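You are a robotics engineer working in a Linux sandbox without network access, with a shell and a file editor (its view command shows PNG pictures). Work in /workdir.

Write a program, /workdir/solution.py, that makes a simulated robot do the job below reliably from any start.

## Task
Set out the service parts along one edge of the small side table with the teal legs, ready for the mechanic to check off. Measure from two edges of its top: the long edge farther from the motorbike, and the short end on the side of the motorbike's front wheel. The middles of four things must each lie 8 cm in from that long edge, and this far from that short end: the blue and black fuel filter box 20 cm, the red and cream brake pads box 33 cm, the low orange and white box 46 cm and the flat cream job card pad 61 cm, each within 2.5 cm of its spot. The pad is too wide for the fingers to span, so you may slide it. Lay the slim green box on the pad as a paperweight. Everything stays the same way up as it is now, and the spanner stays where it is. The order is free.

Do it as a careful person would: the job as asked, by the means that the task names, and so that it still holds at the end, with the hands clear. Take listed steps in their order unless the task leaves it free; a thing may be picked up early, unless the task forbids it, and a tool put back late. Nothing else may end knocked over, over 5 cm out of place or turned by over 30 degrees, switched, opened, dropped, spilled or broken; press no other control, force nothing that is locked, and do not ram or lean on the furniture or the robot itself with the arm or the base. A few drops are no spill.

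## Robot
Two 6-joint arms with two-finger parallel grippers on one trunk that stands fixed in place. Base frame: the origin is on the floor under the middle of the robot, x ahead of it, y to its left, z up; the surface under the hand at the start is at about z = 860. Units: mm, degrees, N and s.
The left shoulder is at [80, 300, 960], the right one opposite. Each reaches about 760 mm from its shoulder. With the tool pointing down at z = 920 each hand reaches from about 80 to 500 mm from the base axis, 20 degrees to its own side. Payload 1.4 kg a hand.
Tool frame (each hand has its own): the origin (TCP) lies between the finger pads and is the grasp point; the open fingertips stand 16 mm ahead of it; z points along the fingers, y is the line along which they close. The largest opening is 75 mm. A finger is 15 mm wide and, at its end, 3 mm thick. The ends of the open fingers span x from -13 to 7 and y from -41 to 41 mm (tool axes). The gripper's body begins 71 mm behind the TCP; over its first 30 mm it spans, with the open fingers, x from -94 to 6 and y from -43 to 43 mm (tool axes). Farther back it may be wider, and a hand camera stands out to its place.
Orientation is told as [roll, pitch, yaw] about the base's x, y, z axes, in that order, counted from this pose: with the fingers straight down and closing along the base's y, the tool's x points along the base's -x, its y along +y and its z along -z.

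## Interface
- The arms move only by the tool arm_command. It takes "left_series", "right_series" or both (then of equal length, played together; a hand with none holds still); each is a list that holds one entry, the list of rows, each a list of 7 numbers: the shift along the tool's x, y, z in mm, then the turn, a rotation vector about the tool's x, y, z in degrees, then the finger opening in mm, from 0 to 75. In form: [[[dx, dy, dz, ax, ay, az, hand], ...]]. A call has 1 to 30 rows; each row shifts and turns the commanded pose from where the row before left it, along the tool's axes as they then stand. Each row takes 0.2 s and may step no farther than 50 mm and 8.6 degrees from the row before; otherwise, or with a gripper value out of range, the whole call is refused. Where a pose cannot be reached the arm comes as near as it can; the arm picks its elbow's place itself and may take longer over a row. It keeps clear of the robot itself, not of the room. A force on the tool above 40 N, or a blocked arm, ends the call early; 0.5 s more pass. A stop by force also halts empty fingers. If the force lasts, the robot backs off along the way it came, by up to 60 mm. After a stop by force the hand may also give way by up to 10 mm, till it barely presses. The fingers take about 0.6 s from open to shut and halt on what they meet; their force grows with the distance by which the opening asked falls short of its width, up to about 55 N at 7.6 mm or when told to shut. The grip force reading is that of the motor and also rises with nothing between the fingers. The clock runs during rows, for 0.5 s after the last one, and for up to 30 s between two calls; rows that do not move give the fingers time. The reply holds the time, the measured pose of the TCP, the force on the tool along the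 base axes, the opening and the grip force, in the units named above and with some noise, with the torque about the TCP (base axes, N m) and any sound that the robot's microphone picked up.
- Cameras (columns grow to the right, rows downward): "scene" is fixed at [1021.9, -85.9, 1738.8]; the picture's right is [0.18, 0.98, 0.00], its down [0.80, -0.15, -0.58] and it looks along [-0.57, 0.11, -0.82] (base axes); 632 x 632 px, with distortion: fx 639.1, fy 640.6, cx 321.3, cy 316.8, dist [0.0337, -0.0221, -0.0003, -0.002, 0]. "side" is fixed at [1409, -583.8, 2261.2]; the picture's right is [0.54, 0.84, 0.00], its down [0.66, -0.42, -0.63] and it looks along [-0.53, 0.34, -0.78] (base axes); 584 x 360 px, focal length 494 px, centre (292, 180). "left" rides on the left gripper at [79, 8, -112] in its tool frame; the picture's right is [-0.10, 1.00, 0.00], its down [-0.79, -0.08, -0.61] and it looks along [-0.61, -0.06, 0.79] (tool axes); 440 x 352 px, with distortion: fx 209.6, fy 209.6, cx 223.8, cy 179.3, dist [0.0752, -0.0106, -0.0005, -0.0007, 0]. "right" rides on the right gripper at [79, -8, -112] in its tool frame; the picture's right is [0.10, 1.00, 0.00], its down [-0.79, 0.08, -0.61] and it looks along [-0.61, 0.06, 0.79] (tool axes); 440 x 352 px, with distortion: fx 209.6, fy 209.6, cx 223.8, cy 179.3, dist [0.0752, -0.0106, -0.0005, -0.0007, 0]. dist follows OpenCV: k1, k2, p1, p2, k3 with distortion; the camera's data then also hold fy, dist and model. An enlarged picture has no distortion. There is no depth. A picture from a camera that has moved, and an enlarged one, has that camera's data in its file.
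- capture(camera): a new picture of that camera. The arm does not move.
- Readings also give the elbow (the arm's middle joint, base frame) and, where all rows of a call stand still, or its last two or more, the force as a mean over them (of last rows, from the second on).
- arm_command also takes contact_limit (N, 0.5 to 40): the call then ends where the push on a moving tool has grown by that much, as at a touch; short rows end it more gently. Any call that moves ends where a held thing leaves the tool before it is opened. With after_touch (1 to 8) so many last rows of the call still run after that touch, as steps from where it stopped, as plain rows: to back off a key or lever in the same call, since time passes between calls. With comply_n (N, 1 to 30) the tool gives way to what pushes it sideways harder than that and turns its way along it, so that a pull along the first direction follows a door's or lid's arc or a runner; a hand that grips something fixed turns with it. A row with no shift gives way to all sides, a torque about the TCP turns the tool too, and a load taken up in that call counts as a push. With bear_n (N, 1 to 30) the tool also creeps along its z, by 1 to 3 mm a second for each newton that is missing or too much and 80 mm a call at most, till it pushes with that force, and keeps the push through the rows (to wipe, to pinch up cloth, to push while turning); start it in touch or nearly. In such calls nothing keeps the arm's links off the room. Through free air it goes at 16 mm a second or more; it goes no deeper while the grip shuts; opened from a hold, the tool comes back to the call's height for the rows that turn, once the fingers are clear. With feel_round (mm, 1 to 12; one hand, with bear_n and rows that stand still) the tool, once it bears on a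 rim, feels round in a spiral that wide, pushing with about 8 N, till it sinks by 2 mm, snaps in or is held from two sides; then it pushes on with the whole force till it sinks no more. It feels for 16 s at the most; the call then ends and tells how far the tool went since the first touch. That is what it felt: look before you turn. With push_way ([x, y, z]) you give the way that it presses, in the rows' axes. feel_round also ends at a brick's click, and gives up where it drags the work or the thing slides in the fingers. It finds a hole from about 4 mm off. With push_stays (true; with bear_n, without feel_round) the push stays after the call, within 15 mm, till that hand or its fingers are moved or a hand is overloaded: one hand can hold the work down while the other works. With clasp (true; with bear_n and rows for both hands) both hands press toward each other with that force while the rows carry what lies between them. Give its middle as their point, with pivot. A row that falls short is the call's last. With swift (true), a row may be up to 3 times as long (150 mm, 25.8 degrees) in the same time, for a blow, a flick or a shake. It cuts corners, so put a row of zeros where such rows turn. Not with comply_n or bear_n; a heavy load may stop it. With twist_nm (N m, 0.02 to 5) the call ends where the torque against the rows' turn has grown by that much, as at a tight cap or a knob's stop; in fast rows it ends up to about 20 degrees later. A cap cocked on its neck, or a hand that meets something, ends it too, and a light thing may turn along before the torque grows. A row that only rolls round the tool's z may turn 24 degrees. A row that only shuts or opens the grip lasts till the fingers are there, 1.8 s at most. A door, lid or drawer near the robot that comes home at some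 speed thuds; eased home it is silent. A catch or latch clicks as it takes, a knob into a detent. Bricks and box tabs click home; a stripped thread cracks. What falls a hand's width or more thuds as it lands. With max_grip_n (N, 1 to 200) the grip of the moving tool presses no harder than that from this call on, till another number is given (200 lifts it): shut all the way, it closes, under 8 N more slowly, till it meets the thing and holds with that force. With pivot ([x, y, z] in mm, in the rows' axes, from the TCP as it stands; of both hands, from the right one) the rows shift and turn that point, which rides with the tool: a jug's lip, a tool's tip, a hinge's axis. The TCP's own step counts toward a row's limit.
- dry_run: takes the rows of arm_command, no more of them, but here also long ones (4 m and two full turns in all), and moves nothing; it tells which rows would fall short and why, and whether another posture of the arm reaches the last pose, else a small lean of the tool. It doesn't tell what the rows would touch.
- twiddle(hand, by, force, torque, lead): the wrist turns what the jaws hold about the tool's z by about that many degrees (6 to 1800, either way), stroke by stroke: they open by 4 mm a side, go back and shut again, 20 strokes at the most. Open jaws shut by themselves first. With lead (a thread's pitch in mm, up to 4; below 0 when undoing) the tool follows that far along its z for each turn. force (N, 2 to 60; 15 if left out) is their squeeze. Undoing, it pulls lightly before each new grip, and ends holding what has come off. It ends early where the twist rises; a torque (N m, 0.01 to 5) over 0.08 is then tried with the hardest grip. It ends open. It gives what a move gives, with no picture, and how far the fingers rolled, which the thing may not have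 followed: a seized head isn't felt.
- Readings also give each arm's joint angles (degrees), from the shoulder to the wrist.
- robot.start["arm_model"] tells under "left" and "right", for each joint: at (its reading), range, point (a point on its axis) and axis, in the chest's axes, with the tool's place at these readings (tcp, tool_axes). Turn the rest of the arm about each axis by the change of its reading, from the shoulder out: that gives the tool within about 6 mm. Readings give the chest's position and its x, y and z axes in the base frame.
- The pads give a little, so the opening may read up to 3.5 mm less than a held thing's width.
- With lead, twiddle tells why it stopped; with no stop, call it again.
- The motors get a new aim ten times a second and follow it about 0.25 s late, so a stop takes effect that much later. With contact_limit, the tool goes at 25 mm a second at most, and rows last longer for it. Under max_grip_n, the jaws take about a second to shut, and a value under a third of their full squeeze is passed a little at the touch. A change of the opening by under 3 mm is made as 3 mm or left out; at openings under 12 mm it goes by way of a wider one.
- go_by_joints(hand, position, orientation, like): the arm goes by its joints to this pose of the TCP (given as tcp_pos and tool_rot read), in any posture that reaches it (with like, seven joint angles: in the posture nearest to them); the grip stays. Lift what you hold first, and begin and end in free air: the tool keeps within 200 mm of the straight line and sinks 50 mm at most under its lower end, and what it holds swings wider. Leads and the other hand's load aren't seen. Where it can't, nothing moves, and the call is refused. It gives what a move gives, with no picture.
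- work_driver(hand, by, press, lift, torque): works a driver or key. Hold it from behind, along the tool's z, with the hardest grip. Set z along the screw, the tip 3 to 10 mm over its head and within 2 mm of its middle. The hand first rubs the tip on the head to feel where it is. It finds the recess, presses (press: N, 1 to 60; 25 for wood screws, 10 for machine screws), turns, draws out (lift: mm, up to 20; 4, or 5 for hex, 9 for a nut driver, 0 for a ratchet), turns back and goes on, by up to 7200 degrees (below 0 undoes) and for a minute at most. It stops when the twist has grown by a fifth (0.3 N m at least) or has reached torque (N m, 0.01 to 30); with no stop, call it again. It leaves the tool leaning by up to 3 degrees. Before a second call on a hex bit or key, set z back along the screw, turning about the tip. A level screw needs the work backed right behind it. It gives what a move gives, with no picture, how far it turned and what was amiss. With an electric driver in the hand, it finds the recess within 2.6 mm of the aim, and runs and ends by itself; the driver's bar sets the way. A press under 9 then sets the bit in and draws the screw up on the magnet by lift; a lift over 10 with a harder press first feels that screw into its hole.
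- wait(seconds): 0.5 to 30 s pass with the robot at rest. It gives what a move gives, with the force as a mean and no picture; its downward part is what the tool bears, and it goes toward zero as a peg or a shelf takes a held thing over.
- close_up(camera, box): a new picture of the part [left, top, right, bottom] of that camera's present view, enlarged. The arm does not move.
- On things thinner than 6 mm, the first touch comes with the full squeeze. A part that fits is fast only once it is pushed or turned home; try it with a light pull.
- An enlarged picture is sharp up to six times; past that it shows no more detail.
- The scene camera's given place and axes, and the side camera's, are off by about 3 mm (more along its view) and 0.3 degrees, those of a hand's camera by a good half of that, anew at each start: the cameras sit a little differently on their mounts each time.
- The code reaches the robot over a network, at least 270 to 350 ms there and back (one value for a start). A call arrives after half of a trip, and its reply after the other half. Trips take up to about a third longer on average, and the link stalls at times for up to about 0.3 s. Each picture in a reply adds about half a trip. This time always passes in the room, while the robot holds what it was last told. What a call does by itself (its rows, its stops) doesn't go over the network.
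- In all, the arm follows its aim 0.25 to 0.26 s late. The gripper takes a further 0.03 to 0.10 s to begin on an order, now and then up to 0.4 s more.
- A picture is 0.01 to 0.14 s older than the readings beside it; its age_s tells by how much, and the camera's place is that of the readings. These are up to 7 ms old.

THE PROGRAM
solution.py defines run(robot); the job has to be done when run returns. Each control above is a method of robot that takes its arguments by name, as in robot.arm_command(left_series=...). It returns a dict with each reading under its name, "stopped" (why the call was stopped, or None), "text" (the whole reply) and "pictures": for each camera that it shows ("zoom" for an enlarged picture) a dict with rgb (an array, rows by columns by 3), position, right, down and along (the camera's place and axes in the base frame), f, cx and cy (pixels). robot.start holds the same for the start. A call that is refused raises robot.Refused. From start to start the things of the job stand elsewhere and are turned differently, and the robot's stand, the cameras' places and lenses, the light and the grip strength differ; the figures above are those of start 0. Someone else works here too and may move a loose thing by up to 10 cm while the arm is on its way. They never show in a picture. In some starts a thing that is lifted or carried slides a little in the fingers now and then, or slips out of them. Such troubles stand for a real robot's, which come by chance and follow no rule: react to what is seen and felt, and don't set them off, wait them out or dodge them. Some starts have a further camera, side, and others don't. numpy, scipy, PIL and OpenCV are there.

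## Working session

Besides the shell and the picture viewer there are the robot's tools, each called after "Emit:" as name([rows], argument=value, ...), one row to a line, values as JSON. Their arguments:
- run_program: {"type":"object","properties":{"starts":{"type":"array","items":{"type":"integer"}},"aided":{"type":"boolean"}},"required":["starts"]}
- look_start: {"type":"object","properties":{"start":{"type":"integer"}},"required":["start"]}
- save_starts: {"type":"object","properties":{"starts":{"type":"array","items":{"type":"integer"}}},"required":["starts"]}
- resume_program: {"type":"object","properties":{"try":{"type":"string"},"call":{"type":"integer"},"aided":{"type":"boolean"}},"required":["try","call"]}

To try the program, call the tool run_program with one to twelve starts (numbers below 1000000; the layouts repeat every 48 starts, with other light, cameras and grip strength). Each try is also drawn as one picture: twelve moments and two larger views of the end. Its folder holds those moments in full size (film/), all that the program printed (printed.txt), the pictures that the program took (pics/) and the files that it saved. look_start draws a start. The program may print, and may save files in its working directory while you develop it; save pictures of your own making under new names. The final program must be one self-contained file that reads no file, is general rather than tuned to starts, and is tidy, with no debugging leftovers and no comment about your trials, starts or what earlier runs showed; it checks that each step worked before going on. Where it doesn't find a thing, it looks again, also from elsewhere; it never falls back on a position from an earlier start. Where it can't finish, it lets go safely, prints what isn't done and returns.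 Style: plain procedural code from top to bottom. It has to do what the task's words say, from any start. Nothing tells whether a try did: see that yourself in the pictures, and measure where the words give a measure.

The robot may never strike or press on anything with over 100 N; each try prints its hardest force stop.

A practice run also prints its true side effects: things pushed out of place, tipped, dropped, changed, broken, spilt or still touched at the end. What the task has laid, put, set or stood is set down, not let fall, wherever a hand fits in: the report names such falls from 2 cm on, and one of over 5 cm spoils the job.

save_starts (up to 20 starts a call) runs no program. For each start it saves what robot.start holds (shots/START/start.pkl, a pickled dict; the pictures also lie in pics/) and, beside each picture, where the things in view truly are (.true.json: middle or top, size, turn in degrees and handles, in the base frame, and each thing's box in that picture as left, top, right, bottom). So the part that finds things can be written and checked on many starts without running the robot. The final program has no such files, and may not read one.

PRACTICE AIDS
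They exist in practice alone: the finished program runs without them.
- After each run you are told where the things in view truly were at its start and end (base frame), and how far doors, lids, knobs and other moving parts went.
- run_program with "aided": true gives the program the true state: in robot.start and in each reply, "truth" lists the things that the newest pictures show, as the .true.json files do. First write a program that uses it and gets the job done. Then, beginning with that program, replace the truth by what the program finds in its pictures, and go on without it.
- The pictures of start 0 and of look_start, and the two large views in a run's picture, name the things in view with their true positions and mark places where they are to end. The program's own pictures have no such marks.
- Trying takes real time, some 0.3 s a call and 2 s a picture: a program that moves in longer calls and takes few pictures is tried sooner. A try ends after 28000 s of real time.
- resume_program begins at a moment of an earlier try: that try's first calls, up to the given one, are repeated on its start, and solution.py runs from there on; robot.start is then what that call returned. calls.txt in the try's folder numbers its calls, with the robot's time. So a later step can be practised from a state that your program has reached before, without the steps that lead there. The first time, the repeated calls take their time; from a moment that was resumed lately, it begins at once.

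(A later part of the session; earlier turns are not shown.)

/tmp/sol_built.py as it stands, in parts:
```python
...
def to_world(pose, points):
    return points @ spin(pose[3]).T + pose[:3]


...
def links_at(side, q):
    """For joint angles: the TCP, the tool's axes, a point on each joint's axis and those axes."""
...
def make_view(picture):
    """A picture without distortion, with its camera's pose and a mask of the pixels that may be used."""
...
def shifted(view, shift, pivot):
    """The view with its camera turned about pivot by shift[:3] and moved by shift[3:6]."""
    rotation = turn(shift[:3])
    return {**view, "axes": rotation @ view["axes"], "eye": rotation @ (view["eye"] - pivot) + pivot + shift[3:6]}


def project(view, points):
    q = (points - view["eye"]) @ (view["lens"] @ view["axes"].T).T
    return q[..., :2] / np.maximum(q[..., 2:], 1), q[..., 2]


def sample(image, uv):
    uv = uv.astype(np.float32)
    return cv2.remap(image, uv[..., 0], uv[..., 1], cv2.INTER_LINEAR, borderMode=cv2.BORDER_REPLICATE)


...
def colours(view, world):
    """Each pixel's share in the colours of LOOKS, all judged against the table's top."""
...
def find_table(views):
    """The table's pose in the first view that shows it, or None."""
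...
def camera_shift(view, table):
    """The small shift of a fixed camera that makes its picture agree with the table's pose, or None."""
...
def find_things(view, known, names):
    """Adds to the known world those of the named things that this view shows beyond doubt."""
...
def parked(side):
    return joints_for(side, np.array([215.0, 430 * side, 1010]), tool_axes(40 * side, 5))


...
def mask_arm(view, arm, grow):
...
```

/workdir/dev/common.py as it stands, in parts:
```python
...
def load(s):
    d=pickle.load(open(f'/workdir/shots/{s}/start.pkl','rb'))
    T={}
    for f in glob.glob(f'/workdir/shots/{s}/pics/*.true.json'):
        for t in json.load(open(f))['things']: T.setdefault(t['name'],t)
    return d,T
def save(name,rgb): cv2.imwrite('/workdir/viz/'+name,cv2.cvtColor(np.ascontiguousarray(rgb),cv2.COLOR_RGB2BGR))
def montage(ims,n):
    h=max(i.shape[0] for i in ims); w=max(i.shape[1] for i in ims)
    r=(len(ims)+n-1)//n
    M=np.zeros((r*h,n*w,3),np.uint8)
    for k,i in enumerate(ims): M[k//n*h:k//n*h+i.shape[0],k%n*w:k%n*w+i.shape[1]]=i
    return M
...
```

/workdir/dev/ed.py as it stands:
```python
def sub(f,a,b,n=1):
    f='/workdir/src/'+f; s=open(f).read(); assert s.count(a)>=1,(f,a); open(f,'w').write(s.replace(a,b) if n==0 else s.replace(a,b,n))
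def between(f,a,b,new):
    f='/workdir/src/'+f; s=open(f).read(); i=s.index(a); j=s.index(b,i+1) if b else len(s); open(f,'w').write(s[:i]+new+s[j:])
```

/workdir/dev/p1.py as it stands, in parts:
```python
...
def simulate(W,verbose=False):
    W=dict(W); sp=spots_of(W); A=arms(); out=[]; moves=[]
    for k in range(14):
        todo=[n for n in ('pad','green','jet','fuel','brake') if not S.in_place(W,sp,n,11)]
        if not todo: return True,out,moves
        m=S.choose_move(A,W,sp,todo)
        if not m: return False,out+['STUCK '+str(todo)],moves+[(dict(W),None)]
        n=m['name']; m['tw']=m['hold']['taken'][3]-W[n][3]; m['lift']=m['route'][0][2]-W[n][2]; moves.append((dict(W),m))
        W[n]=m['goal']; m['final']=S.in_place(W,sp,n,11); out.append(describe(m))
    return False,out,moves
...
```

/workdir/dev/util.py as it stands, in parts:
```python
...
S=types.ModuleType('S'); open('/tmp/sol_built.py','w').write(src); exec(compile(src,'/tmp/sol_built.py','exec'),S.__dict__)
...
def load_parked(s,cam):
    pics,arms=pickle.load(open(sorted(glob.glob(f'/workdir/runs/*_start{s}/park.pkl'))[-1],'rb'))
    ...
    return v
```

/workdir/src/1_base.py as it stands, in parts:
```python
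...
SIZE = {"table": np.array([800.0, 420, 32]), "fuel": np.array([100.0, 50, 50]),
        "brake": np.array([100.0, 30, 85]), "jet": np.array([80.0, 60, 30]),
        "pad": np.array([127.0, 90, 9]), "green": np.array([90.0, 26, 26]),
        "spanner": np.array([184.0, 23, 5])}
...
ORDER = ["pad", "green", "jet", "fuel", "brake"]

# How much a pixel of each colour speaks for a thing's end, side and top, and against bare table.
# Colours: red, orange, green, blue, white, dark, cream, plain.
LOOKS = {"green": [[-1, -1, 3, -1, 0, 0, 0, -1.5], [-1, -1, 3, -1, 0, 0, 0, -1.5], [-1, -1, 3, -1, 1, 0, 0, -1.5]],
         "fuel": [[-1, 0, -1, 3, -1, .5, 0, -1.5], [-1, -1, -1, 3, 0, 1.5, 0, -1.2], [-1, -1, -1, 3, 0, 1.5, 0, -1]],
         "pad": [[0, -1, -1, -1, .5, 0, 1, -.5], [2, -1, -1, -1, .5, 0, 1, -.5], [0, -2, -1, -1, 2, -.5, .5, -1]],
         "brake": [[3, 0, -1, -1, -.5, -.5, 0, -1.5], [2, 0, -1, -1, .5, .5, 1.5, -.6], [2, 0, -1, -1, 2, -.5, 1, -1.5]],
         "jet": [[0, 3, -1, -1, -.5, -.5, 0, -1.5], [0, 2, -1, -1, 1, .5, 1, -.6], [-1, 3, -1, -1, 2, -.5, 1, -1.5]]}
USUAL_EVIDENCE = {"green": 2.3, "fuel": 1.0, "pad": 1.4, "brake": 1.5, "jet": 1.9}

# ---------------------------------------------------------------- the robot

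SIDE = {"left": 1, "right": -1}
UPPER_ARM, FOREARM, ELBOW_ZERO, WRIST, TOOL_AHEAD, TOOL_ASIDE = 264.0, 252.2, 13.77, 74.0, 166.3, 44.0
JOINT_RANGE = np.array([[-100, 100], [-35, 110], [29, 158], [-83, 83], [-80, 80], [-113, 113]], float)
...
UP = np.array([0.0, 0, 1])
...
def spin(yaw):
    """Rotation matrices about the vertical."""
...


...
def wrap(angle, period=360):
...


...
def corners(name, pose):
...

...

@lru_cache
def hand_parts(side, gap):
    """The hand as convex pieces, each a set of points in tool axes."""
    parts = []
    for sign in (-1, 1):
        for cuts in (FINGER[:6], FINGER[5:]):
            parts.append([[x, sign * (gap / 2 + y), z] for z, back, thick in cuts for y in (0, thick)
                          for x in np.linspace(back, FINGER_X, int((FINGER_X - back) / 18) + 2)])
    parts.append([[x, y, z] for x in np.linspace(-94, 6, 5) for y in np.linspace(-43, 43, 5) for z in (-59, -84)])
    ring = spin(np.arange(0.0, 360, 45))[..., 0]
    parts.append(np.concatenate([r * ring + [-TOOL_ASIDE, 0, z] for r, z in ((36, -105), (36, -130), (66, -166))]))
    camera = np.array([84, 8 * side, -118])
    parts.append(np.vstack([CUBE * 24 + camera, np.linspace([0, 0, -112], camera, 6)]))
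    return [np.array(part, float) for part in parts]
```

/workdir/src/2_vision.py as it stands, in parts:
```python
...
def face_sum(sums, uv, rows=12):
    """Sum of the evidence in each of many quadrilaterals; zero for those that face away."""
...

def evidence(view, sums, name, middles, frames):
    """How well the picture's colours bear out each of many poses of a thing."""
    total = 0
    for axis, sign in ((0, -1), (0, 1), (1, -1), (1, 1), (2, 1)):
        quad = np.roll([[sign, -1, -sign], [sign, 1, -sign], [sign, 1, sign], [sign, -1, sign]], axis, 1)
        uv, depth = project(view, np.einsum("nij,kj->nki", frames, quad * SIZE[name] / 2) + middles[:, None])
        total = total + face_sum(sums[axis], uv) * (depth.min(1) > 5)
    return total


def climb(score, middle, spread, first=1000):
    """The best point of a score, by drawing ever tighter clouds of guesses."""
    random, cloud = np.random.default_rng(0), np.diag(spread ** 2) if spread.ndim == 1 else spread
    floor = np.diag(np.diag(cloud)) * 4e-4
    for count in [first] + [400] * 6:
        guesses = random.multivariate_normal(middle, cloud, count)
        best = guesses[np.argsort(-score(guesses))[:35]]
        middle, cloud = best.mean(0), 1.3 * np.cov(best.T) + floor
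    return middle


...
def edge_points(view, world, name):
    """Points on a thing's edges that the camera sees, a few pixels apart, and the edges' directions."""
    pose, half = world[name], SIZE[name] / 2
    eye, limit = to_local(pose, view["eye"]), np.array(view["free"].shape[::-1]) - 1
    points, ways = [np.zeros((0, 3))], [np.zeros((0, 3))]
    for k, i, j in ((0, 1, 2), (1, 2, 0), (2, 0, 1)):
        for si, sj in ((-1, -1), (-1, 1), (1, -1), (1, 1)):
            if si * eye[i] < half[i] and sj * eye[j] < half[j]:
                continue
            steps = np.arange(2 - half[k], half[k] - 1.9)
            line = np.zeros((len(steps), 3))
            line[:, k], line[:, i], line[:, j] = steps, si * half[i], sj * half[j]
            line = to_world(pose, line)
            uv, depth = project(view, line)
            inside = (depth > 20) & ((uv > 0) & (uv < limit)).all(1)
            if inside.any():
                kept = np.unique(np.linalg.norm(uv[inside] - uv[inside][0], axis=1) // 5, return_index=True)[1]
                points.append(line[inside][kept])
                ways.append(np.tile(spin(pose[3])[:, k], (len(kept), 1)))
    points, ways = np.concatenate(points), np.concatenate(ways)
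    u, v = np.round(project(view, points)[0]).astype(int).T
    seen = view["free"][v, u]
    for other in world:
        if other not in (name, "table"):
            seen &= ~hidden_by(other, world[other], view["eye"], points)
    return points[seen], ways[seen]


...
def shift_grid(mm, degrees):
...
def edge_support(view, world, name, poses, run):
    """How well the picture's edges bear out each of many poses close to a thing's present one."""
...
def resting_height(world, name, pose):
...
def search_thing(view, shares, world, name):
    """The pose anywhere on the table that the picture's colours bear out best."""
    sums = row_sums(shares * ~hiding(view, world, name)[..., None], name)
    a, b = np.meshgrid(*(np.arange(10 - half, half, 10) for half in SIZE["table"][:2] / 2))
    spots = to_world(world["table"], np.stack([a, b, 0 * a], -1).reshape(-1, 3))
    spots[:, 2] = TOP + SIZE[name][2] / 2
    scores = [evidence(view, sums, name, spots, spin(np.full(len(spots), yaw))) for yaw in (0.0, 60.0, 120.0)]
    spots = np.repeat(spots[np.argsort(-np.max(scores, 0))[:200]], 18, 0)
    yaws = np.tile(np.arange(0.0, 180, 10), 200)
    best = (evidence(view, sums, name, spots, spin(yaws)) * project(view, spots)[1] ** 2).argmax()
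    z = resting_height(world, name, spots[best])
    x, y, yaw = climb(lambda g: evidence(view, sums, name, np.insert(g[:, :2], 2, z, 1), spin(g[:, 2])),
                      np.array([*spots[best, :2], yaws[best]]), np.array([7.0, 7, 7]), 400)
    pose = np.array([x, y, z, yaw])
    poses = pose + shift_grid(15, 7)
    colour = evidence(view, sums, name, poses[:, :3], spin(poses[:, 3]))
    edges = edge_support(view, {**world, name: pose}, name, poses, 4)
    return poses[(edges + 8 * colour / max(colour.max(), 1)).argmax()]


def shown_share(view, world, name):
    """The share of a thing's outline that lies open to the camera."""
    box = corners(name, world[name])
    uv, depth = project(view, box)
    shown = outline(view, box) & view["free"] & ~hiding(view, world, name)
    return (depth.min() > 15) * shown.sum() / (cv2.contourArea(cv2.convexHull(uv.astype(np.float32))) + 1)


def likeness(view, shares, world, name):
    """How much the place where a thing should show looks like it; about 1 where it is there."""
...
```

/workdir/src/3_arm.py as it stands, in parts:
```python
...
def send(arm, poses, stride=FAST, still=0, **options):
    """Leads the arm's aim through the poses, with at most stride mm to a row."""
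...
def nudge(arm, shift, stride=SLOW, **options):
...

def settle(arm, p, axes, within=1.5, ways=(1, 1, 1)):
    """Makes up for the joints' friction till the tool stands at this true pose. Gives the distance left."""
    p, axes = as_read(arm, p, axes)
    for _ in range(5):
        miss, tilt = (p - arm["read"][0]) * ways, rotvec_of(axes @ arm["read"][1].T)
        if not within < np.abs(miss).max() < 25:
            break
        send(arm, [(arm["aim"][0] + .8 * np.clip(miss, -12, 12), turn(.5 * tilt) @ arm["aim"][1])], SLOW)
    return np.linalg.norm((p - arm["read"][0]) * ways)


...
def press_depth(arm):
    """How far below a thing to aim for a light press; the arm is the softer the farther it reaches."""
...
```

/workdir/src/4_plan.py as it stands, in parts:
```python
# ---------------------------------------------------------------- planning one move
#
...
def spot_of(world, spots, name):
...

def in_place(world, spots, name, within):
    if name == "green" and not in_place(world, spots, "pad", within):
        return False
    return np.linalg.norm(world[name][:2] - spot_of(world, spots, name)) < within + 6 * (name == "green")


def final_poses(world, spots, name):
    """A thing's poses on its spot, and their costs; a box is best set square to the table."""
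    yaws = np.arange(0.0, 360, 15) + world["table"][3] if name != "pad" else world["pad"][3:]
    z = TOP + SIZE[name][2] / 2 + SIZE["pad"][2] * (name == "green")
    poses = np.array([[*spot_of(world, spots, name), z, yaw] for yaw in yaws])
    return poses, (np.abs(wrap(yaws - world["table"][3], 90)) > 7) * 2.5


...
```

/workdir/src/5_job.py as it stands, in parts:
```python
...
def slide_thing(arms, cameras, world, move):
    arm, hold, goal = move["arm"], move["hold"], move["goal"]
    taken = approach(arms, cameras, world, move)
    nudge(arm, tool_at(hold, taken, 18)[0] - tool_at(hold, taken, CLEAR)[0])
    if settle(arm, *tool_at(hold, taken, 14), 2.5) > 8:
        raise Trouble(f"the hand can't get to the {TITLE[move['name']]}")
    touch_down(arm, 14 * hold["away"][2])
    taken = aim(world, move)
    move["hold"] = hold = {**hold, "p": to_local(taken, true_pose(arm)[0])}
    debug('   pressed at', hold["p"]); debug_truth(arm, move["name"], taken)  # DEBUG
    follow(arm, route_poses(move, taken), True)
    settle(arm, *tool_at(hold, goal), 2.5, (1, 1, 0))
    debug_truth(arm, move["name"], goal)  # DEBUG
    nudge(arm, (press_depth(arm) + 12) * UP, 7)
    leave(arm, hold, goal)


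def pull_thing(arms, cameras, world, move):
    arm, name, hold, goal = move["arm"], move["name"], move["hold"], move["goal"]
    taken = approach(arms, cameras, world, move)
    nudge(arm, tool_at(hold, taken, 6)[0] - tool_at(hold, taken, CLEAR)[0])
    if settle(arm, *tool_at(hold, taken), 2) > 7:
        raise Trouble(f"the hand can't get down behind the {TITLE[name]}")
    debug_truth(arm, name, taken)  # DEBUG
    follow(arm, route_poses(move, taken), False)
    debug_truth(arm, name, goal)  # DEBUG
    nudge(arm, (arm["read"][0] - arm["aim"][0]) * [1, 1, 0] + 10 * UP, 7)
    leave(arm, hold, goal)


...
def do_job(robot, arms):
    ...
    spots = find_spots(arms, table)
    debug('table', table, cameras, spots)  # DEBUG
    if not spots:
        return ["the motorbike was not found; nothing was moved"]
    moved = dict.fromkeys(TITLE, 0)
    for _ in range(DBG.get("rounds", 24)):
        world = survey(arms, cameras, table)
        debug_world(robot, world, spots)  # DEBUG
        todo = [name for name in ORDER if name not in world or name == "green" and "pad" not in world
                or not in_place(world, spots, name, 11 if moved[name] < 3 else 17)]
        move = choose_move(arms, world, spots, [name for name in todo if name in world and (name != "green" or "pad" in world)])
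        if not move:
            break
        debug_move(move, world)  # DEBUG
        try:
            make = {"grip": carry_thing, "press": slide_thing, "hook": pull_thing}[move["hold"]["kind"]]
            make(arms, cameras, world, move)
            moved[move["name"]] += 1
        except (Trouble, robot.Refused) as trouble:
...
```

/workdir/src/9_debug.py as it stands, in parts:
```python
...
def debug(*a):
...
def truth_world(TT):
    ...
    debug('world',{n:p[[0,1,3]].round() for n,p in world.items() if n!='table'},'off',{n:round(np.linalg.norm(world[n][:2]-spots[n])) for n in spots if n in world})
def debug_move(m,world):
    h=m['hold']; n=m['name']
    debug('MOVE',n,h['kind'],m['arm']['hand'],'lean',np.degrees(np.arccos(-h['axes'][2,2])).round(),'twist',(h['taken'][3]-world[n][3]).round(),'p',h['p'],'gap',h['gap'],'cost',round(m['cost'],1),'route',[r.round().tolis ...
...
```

```bash
cd /workdir/runs; grep -vE "^   find|^(left|right|chest|time)" 015_start12/log.txt | sed -E "s/array//g; s/'//g" | cut -c1-200 | sed -n '2,85p'
```

```text
table [539.3  46.7 840.   90.2] {scene: ([-0.2, -0.3,  0. , -0.2,  0. ,  4.9]), side: ([ 0. , -0.1,  0.1, -3.4, -4.2, -0.8])} {fuel: ([ 413.9, -153.7]), brake: ([413.5, -23.7]), jet: ([413.1, 106.3]),
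world {green: ([656., 277.,   6.]), fuel: ([ 480., -116.,   -1.]), pad: ([476.,  49.,  90.]), brake: ([ 504., -250.,   90.]), jet: ([602.,  12., 111.]), spanner: ([710.,  19.,  92.])} off {fuel: 76, b
MOVE pad press left lean 15.0 twist 0.0 p [-1.1 -1.9 21.6] gap 56 cost 1.6 route [[476.0, 49.0, 864.0, 90.0], [413.0, 256.0, 864.0, 90.0]] t 30.6
   look 2 [ 1.7 -0.8 -0.4  1.7 -5.   0.4] chi 1.2 table 0.81 {fuel: (0.44, 1.18, 0.9), pad: (1.02, 1.09, 0.8), brake: (0.14, 0.58, 0.9), jet: (0.95, 0.99, 0.65)}
   look 3 [ 0.2 -0.2  0.  -0.7 -1.6 -0.7] chi 0.5 table 0.8 {fuel: (0.56, 1.11, 0.88), pad: (1.02, 1.02, 0.72), brake: (0.39, 0.7, 0.88), jet: (0.94, 0.99, 0.65)}
   look 4 [ 0.1  0.1 -0.1  0.6  0.8 -0.8] chi 0.2 table 0.84 {fuel: (0.59, 1.08, 0.69), pad: (1.02, 0.99, 0.89), brake: (0.62, 0.38, 0.93), jet: (0.86, 0.96, 0.5)}
   down -3.0 [ 2.1 -0.3  7.7]
   down -3.3 [ 2.3 -0.1 11.4]
   look 5 [-0.1 -0.  -0.   0.8  2.6 -0.2] chi 0.7 table 0.88 {fuel: (0.53, 1.02, 0.83), pad: (0.9, 1.07, 0.94), brake: (0.66, 0.05, 0.89), jet: (0.29, 0.42, 0.53)}
   pressed at [ 1.2 -1.6 19.7]
      truth-plan pad [-0.5  2.6  0.   0.1  0. ] width 55.8
   drag [-17.3  18.3   0.7] [ 19.5 -18.4  23. ] [4.1, -3.9, 6.0]
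   drag [-11.1   4.8   1. ] [ 23.7 -15.8  22. ] [2.8, -3.4, 7.4]
   drag [-2.1  0.2  0.7] [ 21.4 -14.1  19. ] [4.5, -2.2, 7.7]
   drag [-2.6 -1.2  0.6] [ 23.1 -12.8  16.2] [5.2, -3.0, 6.2]
      truth-plan pad [-1.6  2.7  0.  -0.   0. ] width 56.2
world {green: ([655., 277.,   8.]), fuel: ([ 480., -116.,   -1.]), pad: ([379., 259.,  91.]), brake: ([ 504., -250.,   90.]), jet: ([601.,  12., 111.]), spanner: ([712.,  19.,  92.])} off {fuel: 76, b
MOVE pad press left lean 15.0 twist 0.0 p [-1.9 -1.1 21.6] gap 56 cost 0.5 route [[379.0, 259.0, 864.0, 91.0], [413.0, 256.0, 864.0, 91.0]] t 75.5
   look 7 [-0.3 -0.3  0.1 -2.9 -1.5  0.4] chi 1.1 table 0.89 {fuel: (0.85, 0.92, 0.66), pad: (0.99, 0.78, 0.63)}
   look 8 [-0.1 -0.4  0.   0.5 -1.8 -1.7] chi 1.1 table 0.67 {green: (0.95, 1.0, 0.63), fuel: (0.23, 0.56, 0.9), pad: (1.02, 0.76, 0.69), jet: (0.5, 1.08, 0.78)}
   look 9 [ 0.2 -0.1  0.1 -0.3  0.8 -0.3] chi 0.3 table 0.86 {green: (0.7, 0.99, 0.68), pad: (1.01, 0.56, 0.81)}
   down -2.9 [1.6 0.1 4.9]
   down -3.2 [1.6 0.3 8.6]
   look 10 [-0.5 -0.1 -0.1 -4.3 -0.7 -0.4] chi 3.0 table 0.81 {pad: (0.91, 0.55, 0.49)}
   pressed at [-1.4  3.4 19.5]
      truth-plan pad [15.4  5.2  0.   0.   0. ] width 56.2
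   drag [ 5.8 -0.   0.2] [-4.3  0.3 13.1] [-7.0, 0.9, 6.5]
      truth-plan pad [13.4  3.7  0.   0.3  0. ] width 56.2
world {green: ([655., 277.,   8.]), fuel: ([ 480., -116.,   -1.]), pad: ([425., 256.,  90.]), brake: ([ 502., -250.,   91.]), jet: ([601.,  12., 111.]), spanner: ([710.,  19.,  92.])} off {fuel: 76, b
MOVE pad press left lean 15.0 twist 0.0 p [-1.5 -1.5 21.6] gap 56 cost 0.2 route [[425.0, 256.0, 864.0, 90.0], [413.0, 256.0, 864.0, 90.0]] t 116.1
   look 12 [ 0.2 -0.4  0.2  0.5 -0.1 -0.4] chi 0.7 table 0.85 {fuel: (0.61, 0.59, 0.75), pad: (0.97, 1.02, 0.75)}
   look 13 [ 0.4  0.4 -0.   0.8 -0.5  1.7] chi 1.8 table 0.77 {green: (1.03, 1.01, 0.71), pad: (1.03, 0.81, 0.68), jet: (0.89, 1.11, 0.76)}
   look 14 [ 0.6  0.1  0.3 -0.1  1.7  2.1] chi 1.9 table 0.67 {green: (0.74, 0.87, 0.77), pad: (1.01, 0.68, 0.74), jet: (0.28, 1.29, 0.81)}
   down 2.6 [1.3 0.7 8.4]
   look 15 [ 0.2 -0.  -0.  -1.2  0.2  0.1] chi 0.3 table 0.71 {green: (0.93, 0.75, 0.85), fuel: (0.21, 1.25, 0.74), pad: (0.92, 0.81, 0.67)}
   pressed at [-0.9  0.1 21.9]
      truth-plan pad [1.5 3.6 0.  0.  0. ] width 56.2
   drag [-11.2   0.1  -0.2] [12.6  0.5 16.1] [3.9, 1.4, 8.7]
      truth-plan pad [ 1.4  1.7  0.  -0.4  0. ] width 55.8
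world {green: ([655., 277.,   6.]), fuel: ([ 480., -116.,   -1.]), pad: ([396., 255.,  92.]), brake: ([ 504., -250.,   89.]), jet: ([601.,  11., 111.]), spanner: ([710.,  19.,  92.])} off {fuel: 76, b
MOVE green grip left lean 42.0 twist 0.0 p [ 0.  0. 10.] gap 75.0 cost 3.1 route [[655.0, 277.0, 902.0, 6.0], [396.0, 255.0, 902.0, 360.0]] t 156.1
   look 17 [-0.6  0.6  0.   0.7  1.3 -2. ] chi 2.4 table 0.85 {green: (1.05, 1.08, 0.64), jet: (0.85, 1.26, 0.88)}
   look 18 [-0.1  0.2 -0.4  0.2 -0.2 -1.4] chi 0.6 table 0.95 {green: (1.06, 1.06, 0.74)}
   look 19 [ -0.1   1.2  -0.1  -3.2  -0.9 -10.4] chi 5.7 table 0.4 {green: (1.04, -0.6, 0.07)}
      truth-plan green [-28.4 -69.    0.   -3.    0. ] width 74.9
world {green: ([627., 206.,   3.]), fuel: ([ 480., -116.,   -1.]), pad: ([396., 255.,  92.]), brake: ([ 504., -250.,   90.]), jet: ([602.,  12., 111.]), spanner: ([710.,  19.,  92.])} off {fuel: 76, b
MOVE green grip left lean 42.0 twist 0.0 p [ 0.  0. 10.] gap 75.0 cost 3.0 route [[627.0, 206.0, 902.0, 3.0], [396.0, 255.0, 902.0, 360.0]] t 179.7
   look 21 [ 0.4  0.4 -0.1  1.4 -0.5  2.5] chi 0.6 table 0.87 {green: (1.07, 1.06, 0.7), jet: (1.03, 1.16, 0.84)}
   look 22 [-0.   0.4 -0.2  0.4  1.2 -1. ] chi 0.3 table 0.9 {green: (1.04, 1.11, 0.78), jet: (0.41, 1.32, 0.83)}
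   look 23 [-0.   0.3 -0.3 -0.7 -2.4 -0.3] chi 0.6 table 0.93 {green: (1.04, 1.09, 0.83), jet: (0.1, 1.45, 0.89)}
   grip 0.3 25.4 32.5 [2.1 0.1 1.6]
      truth-plan green [0.4 2.7 0.  0.5 0. ] width 25.4
      truth-plan green [ 0.4  2.7 -6.   0.5  2. ] width 25.4
      truth-plan green [-1.4  3.1  0.  -0.2  1. ] width 25.4
   down -0.7 [-2.2 -0.1  2.5]
   down -0.2 [ 1.7 -1.1  7. ]
      truth-plan green [ 3.6  3.1  0.  -0.2  0. ] width 74.9
world {green: ([399., 251.,   0.]), fuel: ([ 480., -116.,   -1.]), pad: ([399., 254.,  92.]), brake: ([ 504., -250.,   89.]), jet: ([601.,  12., 111.]), spanner: ([710.,  19.,  92.])} off {fuel: 76, b
MOVE green grip left lean 15.0 twist 0.0 p [ 0.  0. 10.] gap 75.0 cost 0.1 route [[399.0, 251.0, 902.0, 0.0], [399.0, 254.0, 902.0, 360.0]] t 233.4
   look 25 [ 0.5 -1.4  0.1 -0.6 -2.6 -2.1] chi 6.8 table 0.87 {green: (1.06, 1.09, 0.91), fuel: (0.82, 0.82, 0.61), pad: (0.76, 0.77, 0.79)}
   look 26 [ 0.1 -0.4  0.  -1.2 -1.7 -1.4] chi 1.4 table 0.84 {green: (1.06, 1.08, 0.97), fuel: (0.14, 1.15, 0.85), pad: (0.79, 0.62, 0.74), jet: (0.41, 0.57, 0.63)}
   look 27 [ 0.1 -0.2 -0.  -0.9 -0.9 -0.9] chi 0.7 table 0.72 {green: (1.05, 1.07, 0.91), pad: (0.79, 0.43, 0.85), jet: (0.52, 0.72, 0.67)}
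   grip 1.3 25.4 32.9 [-0.5 -0.3 -1.4]
      truth-plan green [ 0.6  5.2  0.  -0.5  0. ] width 25.4
      truth-plan green [-0.4  5.2 -3.  -0.5  2. ] width 25.4
      truth-plan green [ 1.8  5.5  1.  -0.2  1. ] width 25.4
   down 6.0 [-1.4 -0.6  4.7]
   down 2.4 [-1.2 -0.6  5.1]
   down -0.1 [-0.9 -0.9  6.6]
   down -0.3 [-0.7 -0.7 10.4]
      truth-plan green [ 2.8  6.5  0.  -0.2  0. ] width 74.9
world {green: ([402., 258.,  -0.]), fuel: ([ 480., -116.,   -1.]), pad: ([399., 255.,  92.]), brake: ([ 504., -250.,   89.]), jet: ([601.,  12., 111.]), spanner: ([712.,  19.,  92.])} off {fuel: 76, b
MOVE green grip left lean 15.0 twist 0.0 p [ 0.  0. 10.] gap 75.0 cost 0.1 route [[402.0, 258.0, 902.0, -0.0], [399.0, 255.0, 902.0, 360.0]] t 277.3
   look 29 [ 0.1 -0.5  0.1 -0.1  1.2 -0.9] chi 1.2 table 0.86 {green: (1.03, 1.09, 0.96), fuel: (0.76, 0.74, 0.59), pad: (0.79, 0.71, 0.75)}
   look 30 [-0.2  0.1 -0.1 -0.6  0.4 -0.8] chi 0.2 table 0.85 {green: (1.05, 1.09, 0.94), fuel: (0.12, 1.18, 0.84), pad: (0.81, 0.59, 0.81), jet: (0.45, 0.67, 0.75)}
   look 31 [-0.1  0.   0.  -0.2  1.3 -0.4] chi 0.2 table 0.68 {green: (1.03, 1.08, 0.94), pad: (0.79, 0.42, 0.82), jet: (0.57, 0.74, 0.74)}
   grip 1.7 25.4 31.8 [ 0.7 -0.   0.5]
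      truth-plan green [0.4 3.5 0.  0.  0. ] width 25.4
      truth-plan green [ 0.4  3.5 -3.   0.   2. ] width 25.4
      truth-plan green [ 1.7  4.3  0.  -0.2  2. ] width 25.4
   down 4.3 [0.1 0.8 3.8]
   down 0.2 [-0.1  0.3  3.7]
   down -0.1 [-0.1  0.1  7.4]
      truth-plan green [ 3.7  4.3  0.  -0.2  0. ] width 74.9
```

```bash
cd /workdir/dev; ls ../runs/015_start12/pics | head -30 | tr '\n' ' '; cat > v1.py <<'E'
from util import *
from p1 import full_world
PAL=np.array([[255,0,0],[255,140,0],[0,200,0],[0,60,255],[255,255,255],[0,0,0],[255,230,170],[128,128,128]])
ims=[]
for s in (3,5,6,8,12,13,17,33,9,20):
    v=load_parked(s,'scene'); table=S.find_table([v]); W=S.find_things(v,{'table':table},list(S.TITLE))
    sh=S.colours(v,W); uv=S.project(v,W['pad'][:3])[0].astype(int); sl=np.s_[max(uv[1]-50,0):uv[1]+50,max(uv[0]-50,0):uv[0]+50]
    a=np.clip(np.exp(v['log'])-12,0,255).astype(np.uint8)[sl]; b=np.clip(sh@PAL,0,255).astype(np.uint8)[sl]
    ims.append(cv2.resize(np.hstack([a,b]),None,fx=3,fy=3,interpolation=cv2.INTER_NEAREST))
save('a.png',montage(ims,3))
E
python3 v1.py
```

```text
000_left.json 000_left.png 000_right.json 000_right.png 000_scene.json 000_scene.png 000_side.json 000_side.png 001_left.json 001_left.png 005_right.json 005_right.png 009_scene.json 009_scene.png 010_side.json 010_side.png 013_left.json 013_left.png 015_scene.json 015_scene.png 018_left.json 018_left.png 020_scene.json 020_scene.png 021_left.json 021_left.png 023_left.json 023_left.png 033_left.json 033_left.png Traceback (most recent call last):
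  File "/workdir/dev/v1.py", line 6, in <module>
    v=load_parked(s,'scene'); table=S.find_table([v]); W=S.find_things(v,{'table':table},list(S.TITLE))
  File "/workdir/dev/util.py", line 32, in load_parked
    for a in arms: S.mask_arm(v,a,5)
                   ~~~~~~~~~~^^^^^^^
  File "/tmp/sol_built.py", line 722, in mask_arm
    p, axes = true_pose(arm)
              ~~~~~~~~~^^^^^
  File "/tmp/sol_built.py", line 613, in true_pose
    return p + arm["shift"] + arm["rest"][3:], turn(arm["rest"][:3]) @ axes
               ~~~^^^^^^^^^
KeyError: 'shift'
```

View /workdir/viz/a.png

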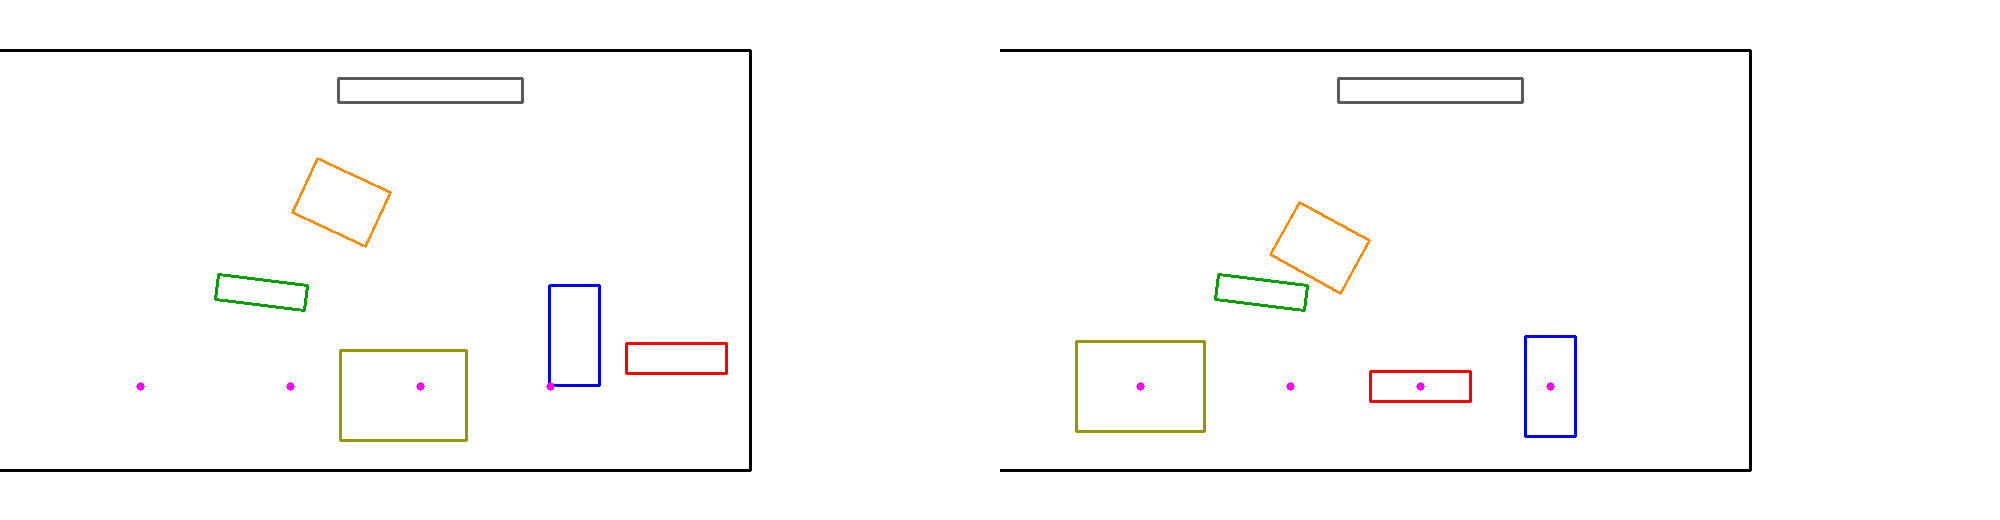

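```bash
cd /workdir/dev; cat ../runs/015_start12/pics/015_scene.json | head -c 600; cat >> util.py <<'E'
def load_pic(f):
    d=json.load(open(f[:-4]+'.json')); d={k:(np.array(v) if isinstance(v,list) else v) for k,v in d.items()}
    d['rgb']=cv2.imread(f)[...,::-1].copy(); return d
def parked_view(f):
    v=S.make_view(load_pic(f))
    for sd in (1,-1):
        S.mask_arm(v,{'side':sd,'read':S.links_at(sd,S.parked(sd))[:2],'offsets':np.zeros(6),'shift':np.zeros(3),'rest':np.zeros(6),'width':75.0},5)
    return v
def survey_pics(run):
    fs=sorted(glob.glob(f'/workdir/runs/{run}/pics/*_scene.png')); return fs[2],fs[-1]
E
cat > v1.py <<'E'
from util import *
PAL=np.array([[255,0,0],[255,140,0],[0,200,0],[0,60,255],[255,255,255],[0,0,0],[255,230,170],[128,128,128]])
ims=[]
for r in sorted(glob.glob('/workdir/runs/01[05]_start*'))[::2]+['/workdir/runs/015_start12']:
    v=parked_view(survey_pics(r.split('/')[-1])[0]); table=S.find_table([v]); v=S.shifted(v,S.camera_shift(v,table),v['eye']); W=S.find_things(v,{'table':table},list(S.TITLE))
    sh=S.colours(v,W); uv=S.project(v,W['pad'][:3])[0].astype(int); sl=np.s_[max(uv[1]-50,0):uv[1]+50,max(uv[0]-50,0):uv[0]+50]
    a=np.clip(np.exp(v['log'])-12,0,255).astype(np.uint8)[sl]; b=np.clip(sh@PAL,0,255).astype(np.uint8)[sl]
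    ims.append(cv2.resize(np.hstack([a,b]),None,fx=3,fy=3,interpolation=cv2.INTER_NEAREST))
    out=[]
    for y in np.arange(-48,49,3):
        P=S.to_world(W['pad'],np.stack([np.linspace(-55,55,30),np.full(30,y),np.full(30,4.5)],1)); out.append(S.sample(v['log'],S.project(v,P)[0][None])[0].mean())
    print(r[-10:],W['pad'],np.round(np.exp(out)).astype(int))
save('a.png',montage(ims,3))
E
python3 v1.py
```

```text
{"position": [425.5, -648.7, 1627.2], "right": [0.9999, -0.011, 0.0], "down": [-0.0078, -0.7131, -0.701], "along": [0.0077, 0.701, -0.7131], "f": 670.9, "cx": 321.3, "cy": 316.8, "fy": 672.5, "dist": [0.0337, -0.0221, -0.0003, -0.002, 0], "model": "radial", "age_s": 0.084}010_start1 [388.5  60.6 864.5  89.3] [ 94 131 157 179 196 167 178 237 243 229 235 240 243 240 240 243 242 239 234 241 239 241 236 240 242 242 241 240 242 240 235 168 117]
010_start3 [413.  -89.5 864.5  89.6] [116 124 140 168 182 148 166 229 232 215 224 227 231 228 226 231 230 228 219 231 226 231 223 228 230 231 231 228 232 227 231 189 154]
010_start5 [402.4 -27.4 864.5  89.9] [111 130 146 176 190 154 172 239 242 224 235 237 242 238 236 242 240 237 228 241 237 242 233 239 241 242 241 238 242 237 242 199 165]
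010_start7 [ 424.9 -108.   864.5   90.2] [104 136 160 186 199 174 191 246 256 245 249 253 256 254 253 255 255 251 247 254 254 254 250 253 255 256 255 254 255 254 247 209 184]
15_start10 [333.  165.8 864.5  90.1] [ 78 114 134 154 172 147 155 206 223 210 211 218 222 220 219 222 220 215 211 219 220 219 215 218 221 222 221 219 221 221 212 166 122]
15_start12 [475.9  49.4 864.5  90. ] [154 142 136 166 175 140 163 222 222 205 217 215 222 217 217 220 219 217 209 221 215 222 211 219 219 221 220 218 222 216 222 174 139]
15_start15 [407.8  98.4 864.5  89.8] [ 91 122 144 167 180 158 170 220 233 222 225 230 232 231 230 232 232 228 224 230 231 231 228 230 232 233 232 230 232 231 224 193 171]
015_start4 [424.9 210.4 864.5  89.8] [ 82 111 131 154 169 141 151 206 213 201 206 210 212 210 209 212 211 209 203 212 210 212 205 210 212 212 211 210 212 210 210 175 148]
15_start12 [475.9  49.4 864.5  90. ] [154 142 136 166 175 140 163 222 222 205 217 215 222 217 217 220 219 217 209 221 215 222 211 219 219 221 220 218 222 216 222 174 139]
```

View /workdir/viz/a.png

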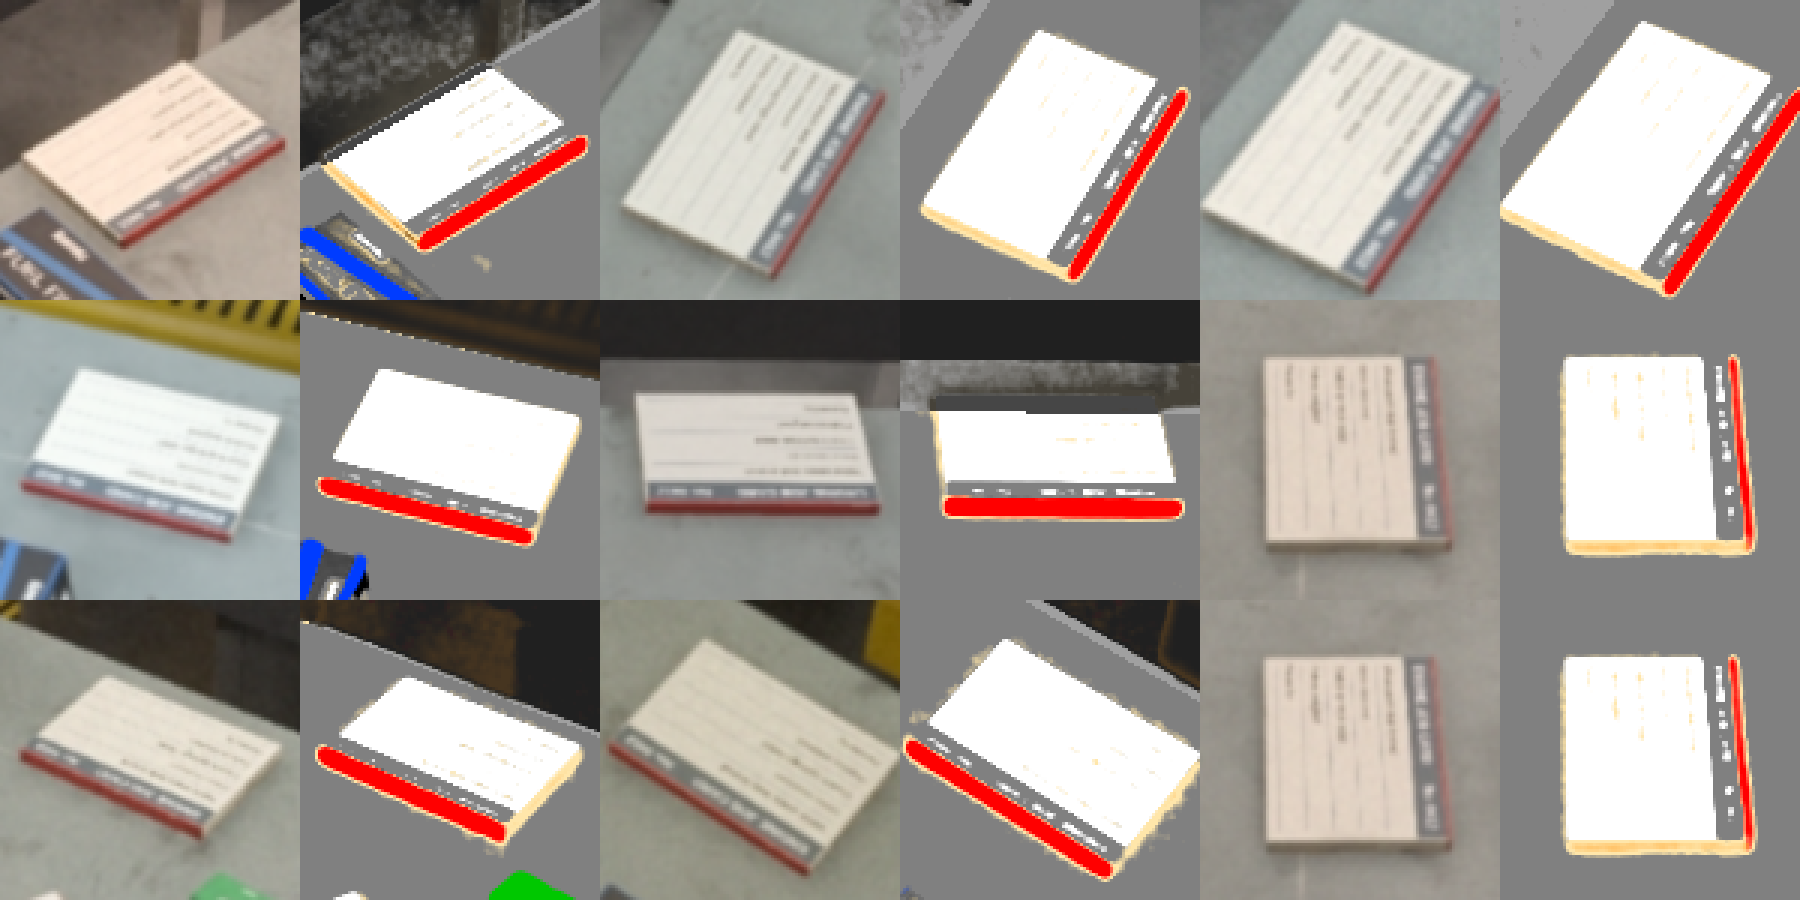

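```bash
cd /workdir/dev; python3 - <<'E'
from ed import *
between('2_vision.py','def evidence(','def climb','''@lru_cache
def faces(name):
    """A thing's faces: the row of LOOKS that tells the colours of each, and its corners."""
    quads = [(axis, np.roll([[s, -1, -s], [s, 1, -s], [s, 1, s], [s, -1, s]], axis, 1) * SIZE[name] / 2)
             for axis, s in ((0, -1), (0, 1), (1, -1), (1, 1), (2, 1))]
    if name == "pad":
        top, split = quads[4][1], [-np.inf, HEADER_LINE, -np.inf]
        quads[3:] = (0, quads[3][1]), (2, np.maximum(top, split)), (3, np.minimum(top, np.abs(split) * [1, -1, 1]))
    return quads


def evidence(view, sums, name, middles, frames):
    """How well the picture's colours bear out each of many poses of a thing."""
    total = 0
    for kind, quad in faces(name):
        uv, depth = project(view, np.einsum("nij,kj->nki", frames, quad) + middles[:, None])
        total = total + face_sum(sums[kind], uv) * (depth.min(1) > 5)
    return total


''')
sub('2_vision.py','''        top, split = quads[4][1], [-np.inf, HEADER_LINE, -np.inf]
        quads[3:] = (0, quads[3][1]), (2, np.maximum(top, split)), (3, np.minimum(top, np.abs(split) * [1, -1, 1]))
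''','''        sheet, header = quads[4][1].copy(), quads[4][1].copy()
        sheet[:, 1], header[:, 1] = np.maximum(sheet[:, 1], HEADER_LINE), np.minimum(header[:, 1], HEADER_LINE)
        quads[3:] = (0, quads[3][1]), (2, sheet), (3, header)
''')
between('2_vision.py','    for k, i, j in ((0, 1, 2)','    points, ways = np.concatenate(points)','''    edges = [(k, np.roll([0, si, sj], k) * half) for k in range(3) for si, sj in product((-1, 1), repeat=2)]
    edges = [(k, middle) for k, middle in edges if (np.sign(middle) * eye > half).any()]
    for k, middle in edges + [(0, [0, HEADER_LINE, half[2]])] * (name == "pad"):
        edge = to_world(pose, middle + np.outer(np.arange(2 - half[k], half[k] - 1.9), np.eye(3)[k]))
        uv, depth = project(view, edge)
        inside = (depth > 20) & ((uv > 0) & (uv < limit)).all(1)
        if inside.any():
            kept = np.unique(np.linalg.norm(uv[inside] - uv[inside][0], axis=1) // 5, return_index=True)[1]
            points.append(edge[inside][kept])
            ways.append(np.tile(spin(pose[3])[:, k], (len(kept), 1)))
''')
between('2_vision.py','    z = resting_height(world, name, spots[best])','def shown_share','''    z, found = resting_height(world, name, spots[best]), []
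    for flip in (0, 180) if name == "pad" else (0,):
        x, y, yaw = climb(lambda g: evidence(view, sums, name, np.insert(g[:, :2], 2, z, 1), spin(g[:, 2])),
                          np.array([*spots[best, :2], yaws[best] + flip]), np.array([9.0, 9, 7]), 600)
        pose = np.array([x, y, z, yaw])
        poses = pose + shift_grid(15, 7)
        found.append((poses, evidence(view, sums, name, poses[:, :3], spin(poses[:, 3])),
                      edge_support(view, {**world, name: pose}, name, poses, 4)))
    poses, colour, edges = map(np.concatenate, zip(*found))
    return poses[(edges + 8 * colour / max(colour.max(), 1)).argmax()]


''')
between('1_base.py',"# How much a pixel",'# ------','''# How much a pixel of each colour speaks for a thing's end, side and top, and against bare table.
# The pad's side is its binding, and it has a fourth row for the header, which reaches to HEADER_LINE.
# Colours: red, orange, green, blue, white, dark, cream, plain.
LOOKS = {"green": [[-1, -1, 3, -1, 0, 0, 0, -1.5], [-1, -1, 3, -1, 0, 0, 0, -1.5], [-1, -1, 3, -1, 1, 0, 0, -1.5]],
         "fuel": [[-1, 0, -1, 3, -1, .5, 0, -1.5], [-1, -1, -1, 3, 0, 1.5, 0, -1.2], [-1, -1, -1, 3, 0, 1.5, 0, -1]],
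         "pad": [[-1, -1, -1, -1, .5, 0, 1, -.5], [3, -1, -1, -1, 0, .5, 0, -.5], [-1, -2, -1, -1, 2, -.5, .5, -1],
                 [1, -1, -1, 1, .7, .5, 0, 0]],
         "brake": [[3, 0, -1, -1, -.5, -.5, 0, -1.5], [2, 0, -1, -1, .5, .5, 1.5, -.6], [2, 0, -1, -1, 2, -.5, 1, -1.5]],
         "jet": [[0, 3, -1, -1, -.5, -.5, 0, -1.5], [0, 2, -1, -1, 1, .5, 1, -.6], [-1, 3, -1, -1, 2, -.5, 1, -1.5]]}
HEADER_LINE = -29.0
USUAL_EVIDENCE = {"green": 2.3, "fuel": 1.0, "pad": 1.6, "brake": 1.5, "jet": 1.9}

''')
sub('5_job.py','''    nudge(arm, (press_depth(arm) + 12) * UP, 7)
''','''    relax(arm)
''')
sub('5_job.py','''    nudge(arm, (arm["read"][0] - arm["aim"][0]) * [1, 1, 0] + 10 * UP, 7)
''','''    relax(arm)
''')
sub('3_arm.py','def settle(','''def relax(arm):
    """Takes the strain out of the arm where it stands, then raises the tool a little."""
    p, axes = arm["read"]
    send(arm, [(p, axes), (p + 12 * UP, axes)], 7)


def settle(''')
between('4_plan.py','def in_place','def final_poses','')
between('5_job.py','        todo = [name for name in ORDER','        move = choose_move','''        todo = still_to_do(world, spots, moved)
''')
sub('4_plan.py','def final_poses','''def still_to_do(world, spots, moved):
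    """The things that are off their spots. The aim is eased for those that have been moved thrice."""
    todo = []
    for name in ORDER:
        within = 18 if name == "green" else 10 if moved[name] < 3 else 16
        if (name not in world or name == "green" and "pad" in todo
                or np.linalg.norm(world[name][:2] - spot_of(world, spots, name)) > within):
            todo.append(name)
    return todo


def final_poses''')
sub('9_debug.py','''def debug_move''','''    if 'truth' in robot.start:
        T=truth_world(robot.capture(camera='scene')['truth']); debug('   seen-truth',{n:np.append((world[n]-T[n][:4])[:2],wrap(world[n][3]-T[n][3],180)).round() for n in T if n in world}, 'tipped',[n for n in T if abs(T[n][4])>4])
def debug_move''')
s=open('p1.py').read().replace("[n for n in ('pad','green','jet','fuel','brake') if not S.in_place(W,sp,n,11)]","S.still_to_do(W,sp,dict.fromkeys(S.TITLE,0))").replace("S.in_place(W,sp,n,11)","n not in S.still_to_do(W,sp,dict.fromkeys(S.TITLE,0))"); open('p1.py','w').write(s)
E
bash build.sh; cat > v2.py <<'E'
from util import *
import re
for r in sorted(glob.glob('/workdir/runs/01[05]_start*'))[int(sys.argv[1])::2]:
    r=r.split('/')[-1]; fs=sorted(glob.glob(f'/workdir/runs/{r}/pics/*_scene.png'))
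    v=parked_view(fs[1]); table=S.find_table([v]); shift=S.camera_shift(v,table); out=[]
    pics=[fs[2],fs[-1]]+([fs[7]] if r=='015_start12' else [])
    for f in pics:
        v=parked_view(f); v=S.shifted(v,shift,v['eye']); W=S.find_things(v,{'table':table},list(S.TITLE))
        out.append((W['pad'][[0,1,3]].round(),round(S.likeness(v,S.colours(v,W),W,'pad'),2),len(W)) if 'pad' in W else None)
    print(r,out,flush=True)
E
export OMP_NUM_THREADS=1; python3 v2.py 0 > /tmp/a.txt & python3 v2.py 1; wait; cat /tmp/a.txt; ls ../runs/015_start12/pics/*scene.png | head -12
```

```text
1486 solution.py
010_start2 [(array([423.,  14.,  90.]), 1.05, 6), (array([423., 254.,  90.]), 1.02, 6)]
010_start4 [(array([425., 210.,  90.]), 1.04, 6), (array([423., 353.,  91.]), 0.95, 6)]
010_start6 [(array([407.,  82.,  90.]), 1.01, 6), (array([410., 250.,  90.]), 0.87, 6)]
010_start8 [(array([438., -82.,  90.]), 1.0, 6), (array([417., 262.,  70.]), 0.95, 6)]
015_start11 [(array([336.,  97.,  90.]), 1.02, 6), (array([360., 220.,  90.]), 0.8, 6)]
015_start13 [(array([422., 203.,  90.]), 1.04, 6), (array([418., 261.,  91.]), 0.97, 6)]
015_start33 [(array([533., -52.,  90.]), 0.99, 6), (array([399., 200.,  91.]), 0.86, 6)]
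015_start9 [(array([386., 227.,  90.]), 1.02, 6), (array([359., 261.,  90.]), 0.96, 6)]
010_start1 [(array([389.,  61.,  89.]), 0.92, 6), (array([425., 212.,  89.]), 0.89, 6)]
010_start3 [(array([418., -89.,  90.]), 1.01, 6), (array([414., 260.,  88.]), 0.92, 6)]
010_start5 [(array([402., -27.,  90.]), 1.02, 6), (array([406., 358.,  91.]), 0.91, 6)]
010_start7 [(array([ 425., -108.,   90.]), 1.05, 6), (array([414., 245.,  90.]), 0.98, 6)]
015_start10 [(array([333., 166.,  90.]), 0.91, 6), (array([370., 218.,  89.]), 0.99, 6)]
015_start12 [(array([476.,  49.,  90.]), 0.97, 6), (array([399., 255.,  92.]), 0.93, 6), (array([395., 259.,  91.]), 0.92, 6)]
015_start15 [(array([408.,  98.,  90.]), 1.0, 6), (array([412., 366.,  91.]), 1.01, 6)]
015_start4 [(array([425., 210.,  90.]), 1.04, 6), (array([418., 350.,  88.]), 0.96, 6)]
../runs/015_start12/pics/000_scene.png
../runs/015_start12/pics/009_scene.png
../runs/015_start12/pics/015_scene.png
../runs/015_start12/pics/020_scene.png
../runs/015_start12/pics/034_scene.png
../runs/015_start12/pics/044_scene.png
../runs/015_start12/pics/049_scene.png
../runs/015_start12/pics/054_scene.png
../runs/015_start12/pics/068_scene.png
../runs/015_start12/pics/072_scene.png
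../runs/015_start12/pics/077_scene.png
../runs/015_start12/pics/082_scene.png
```

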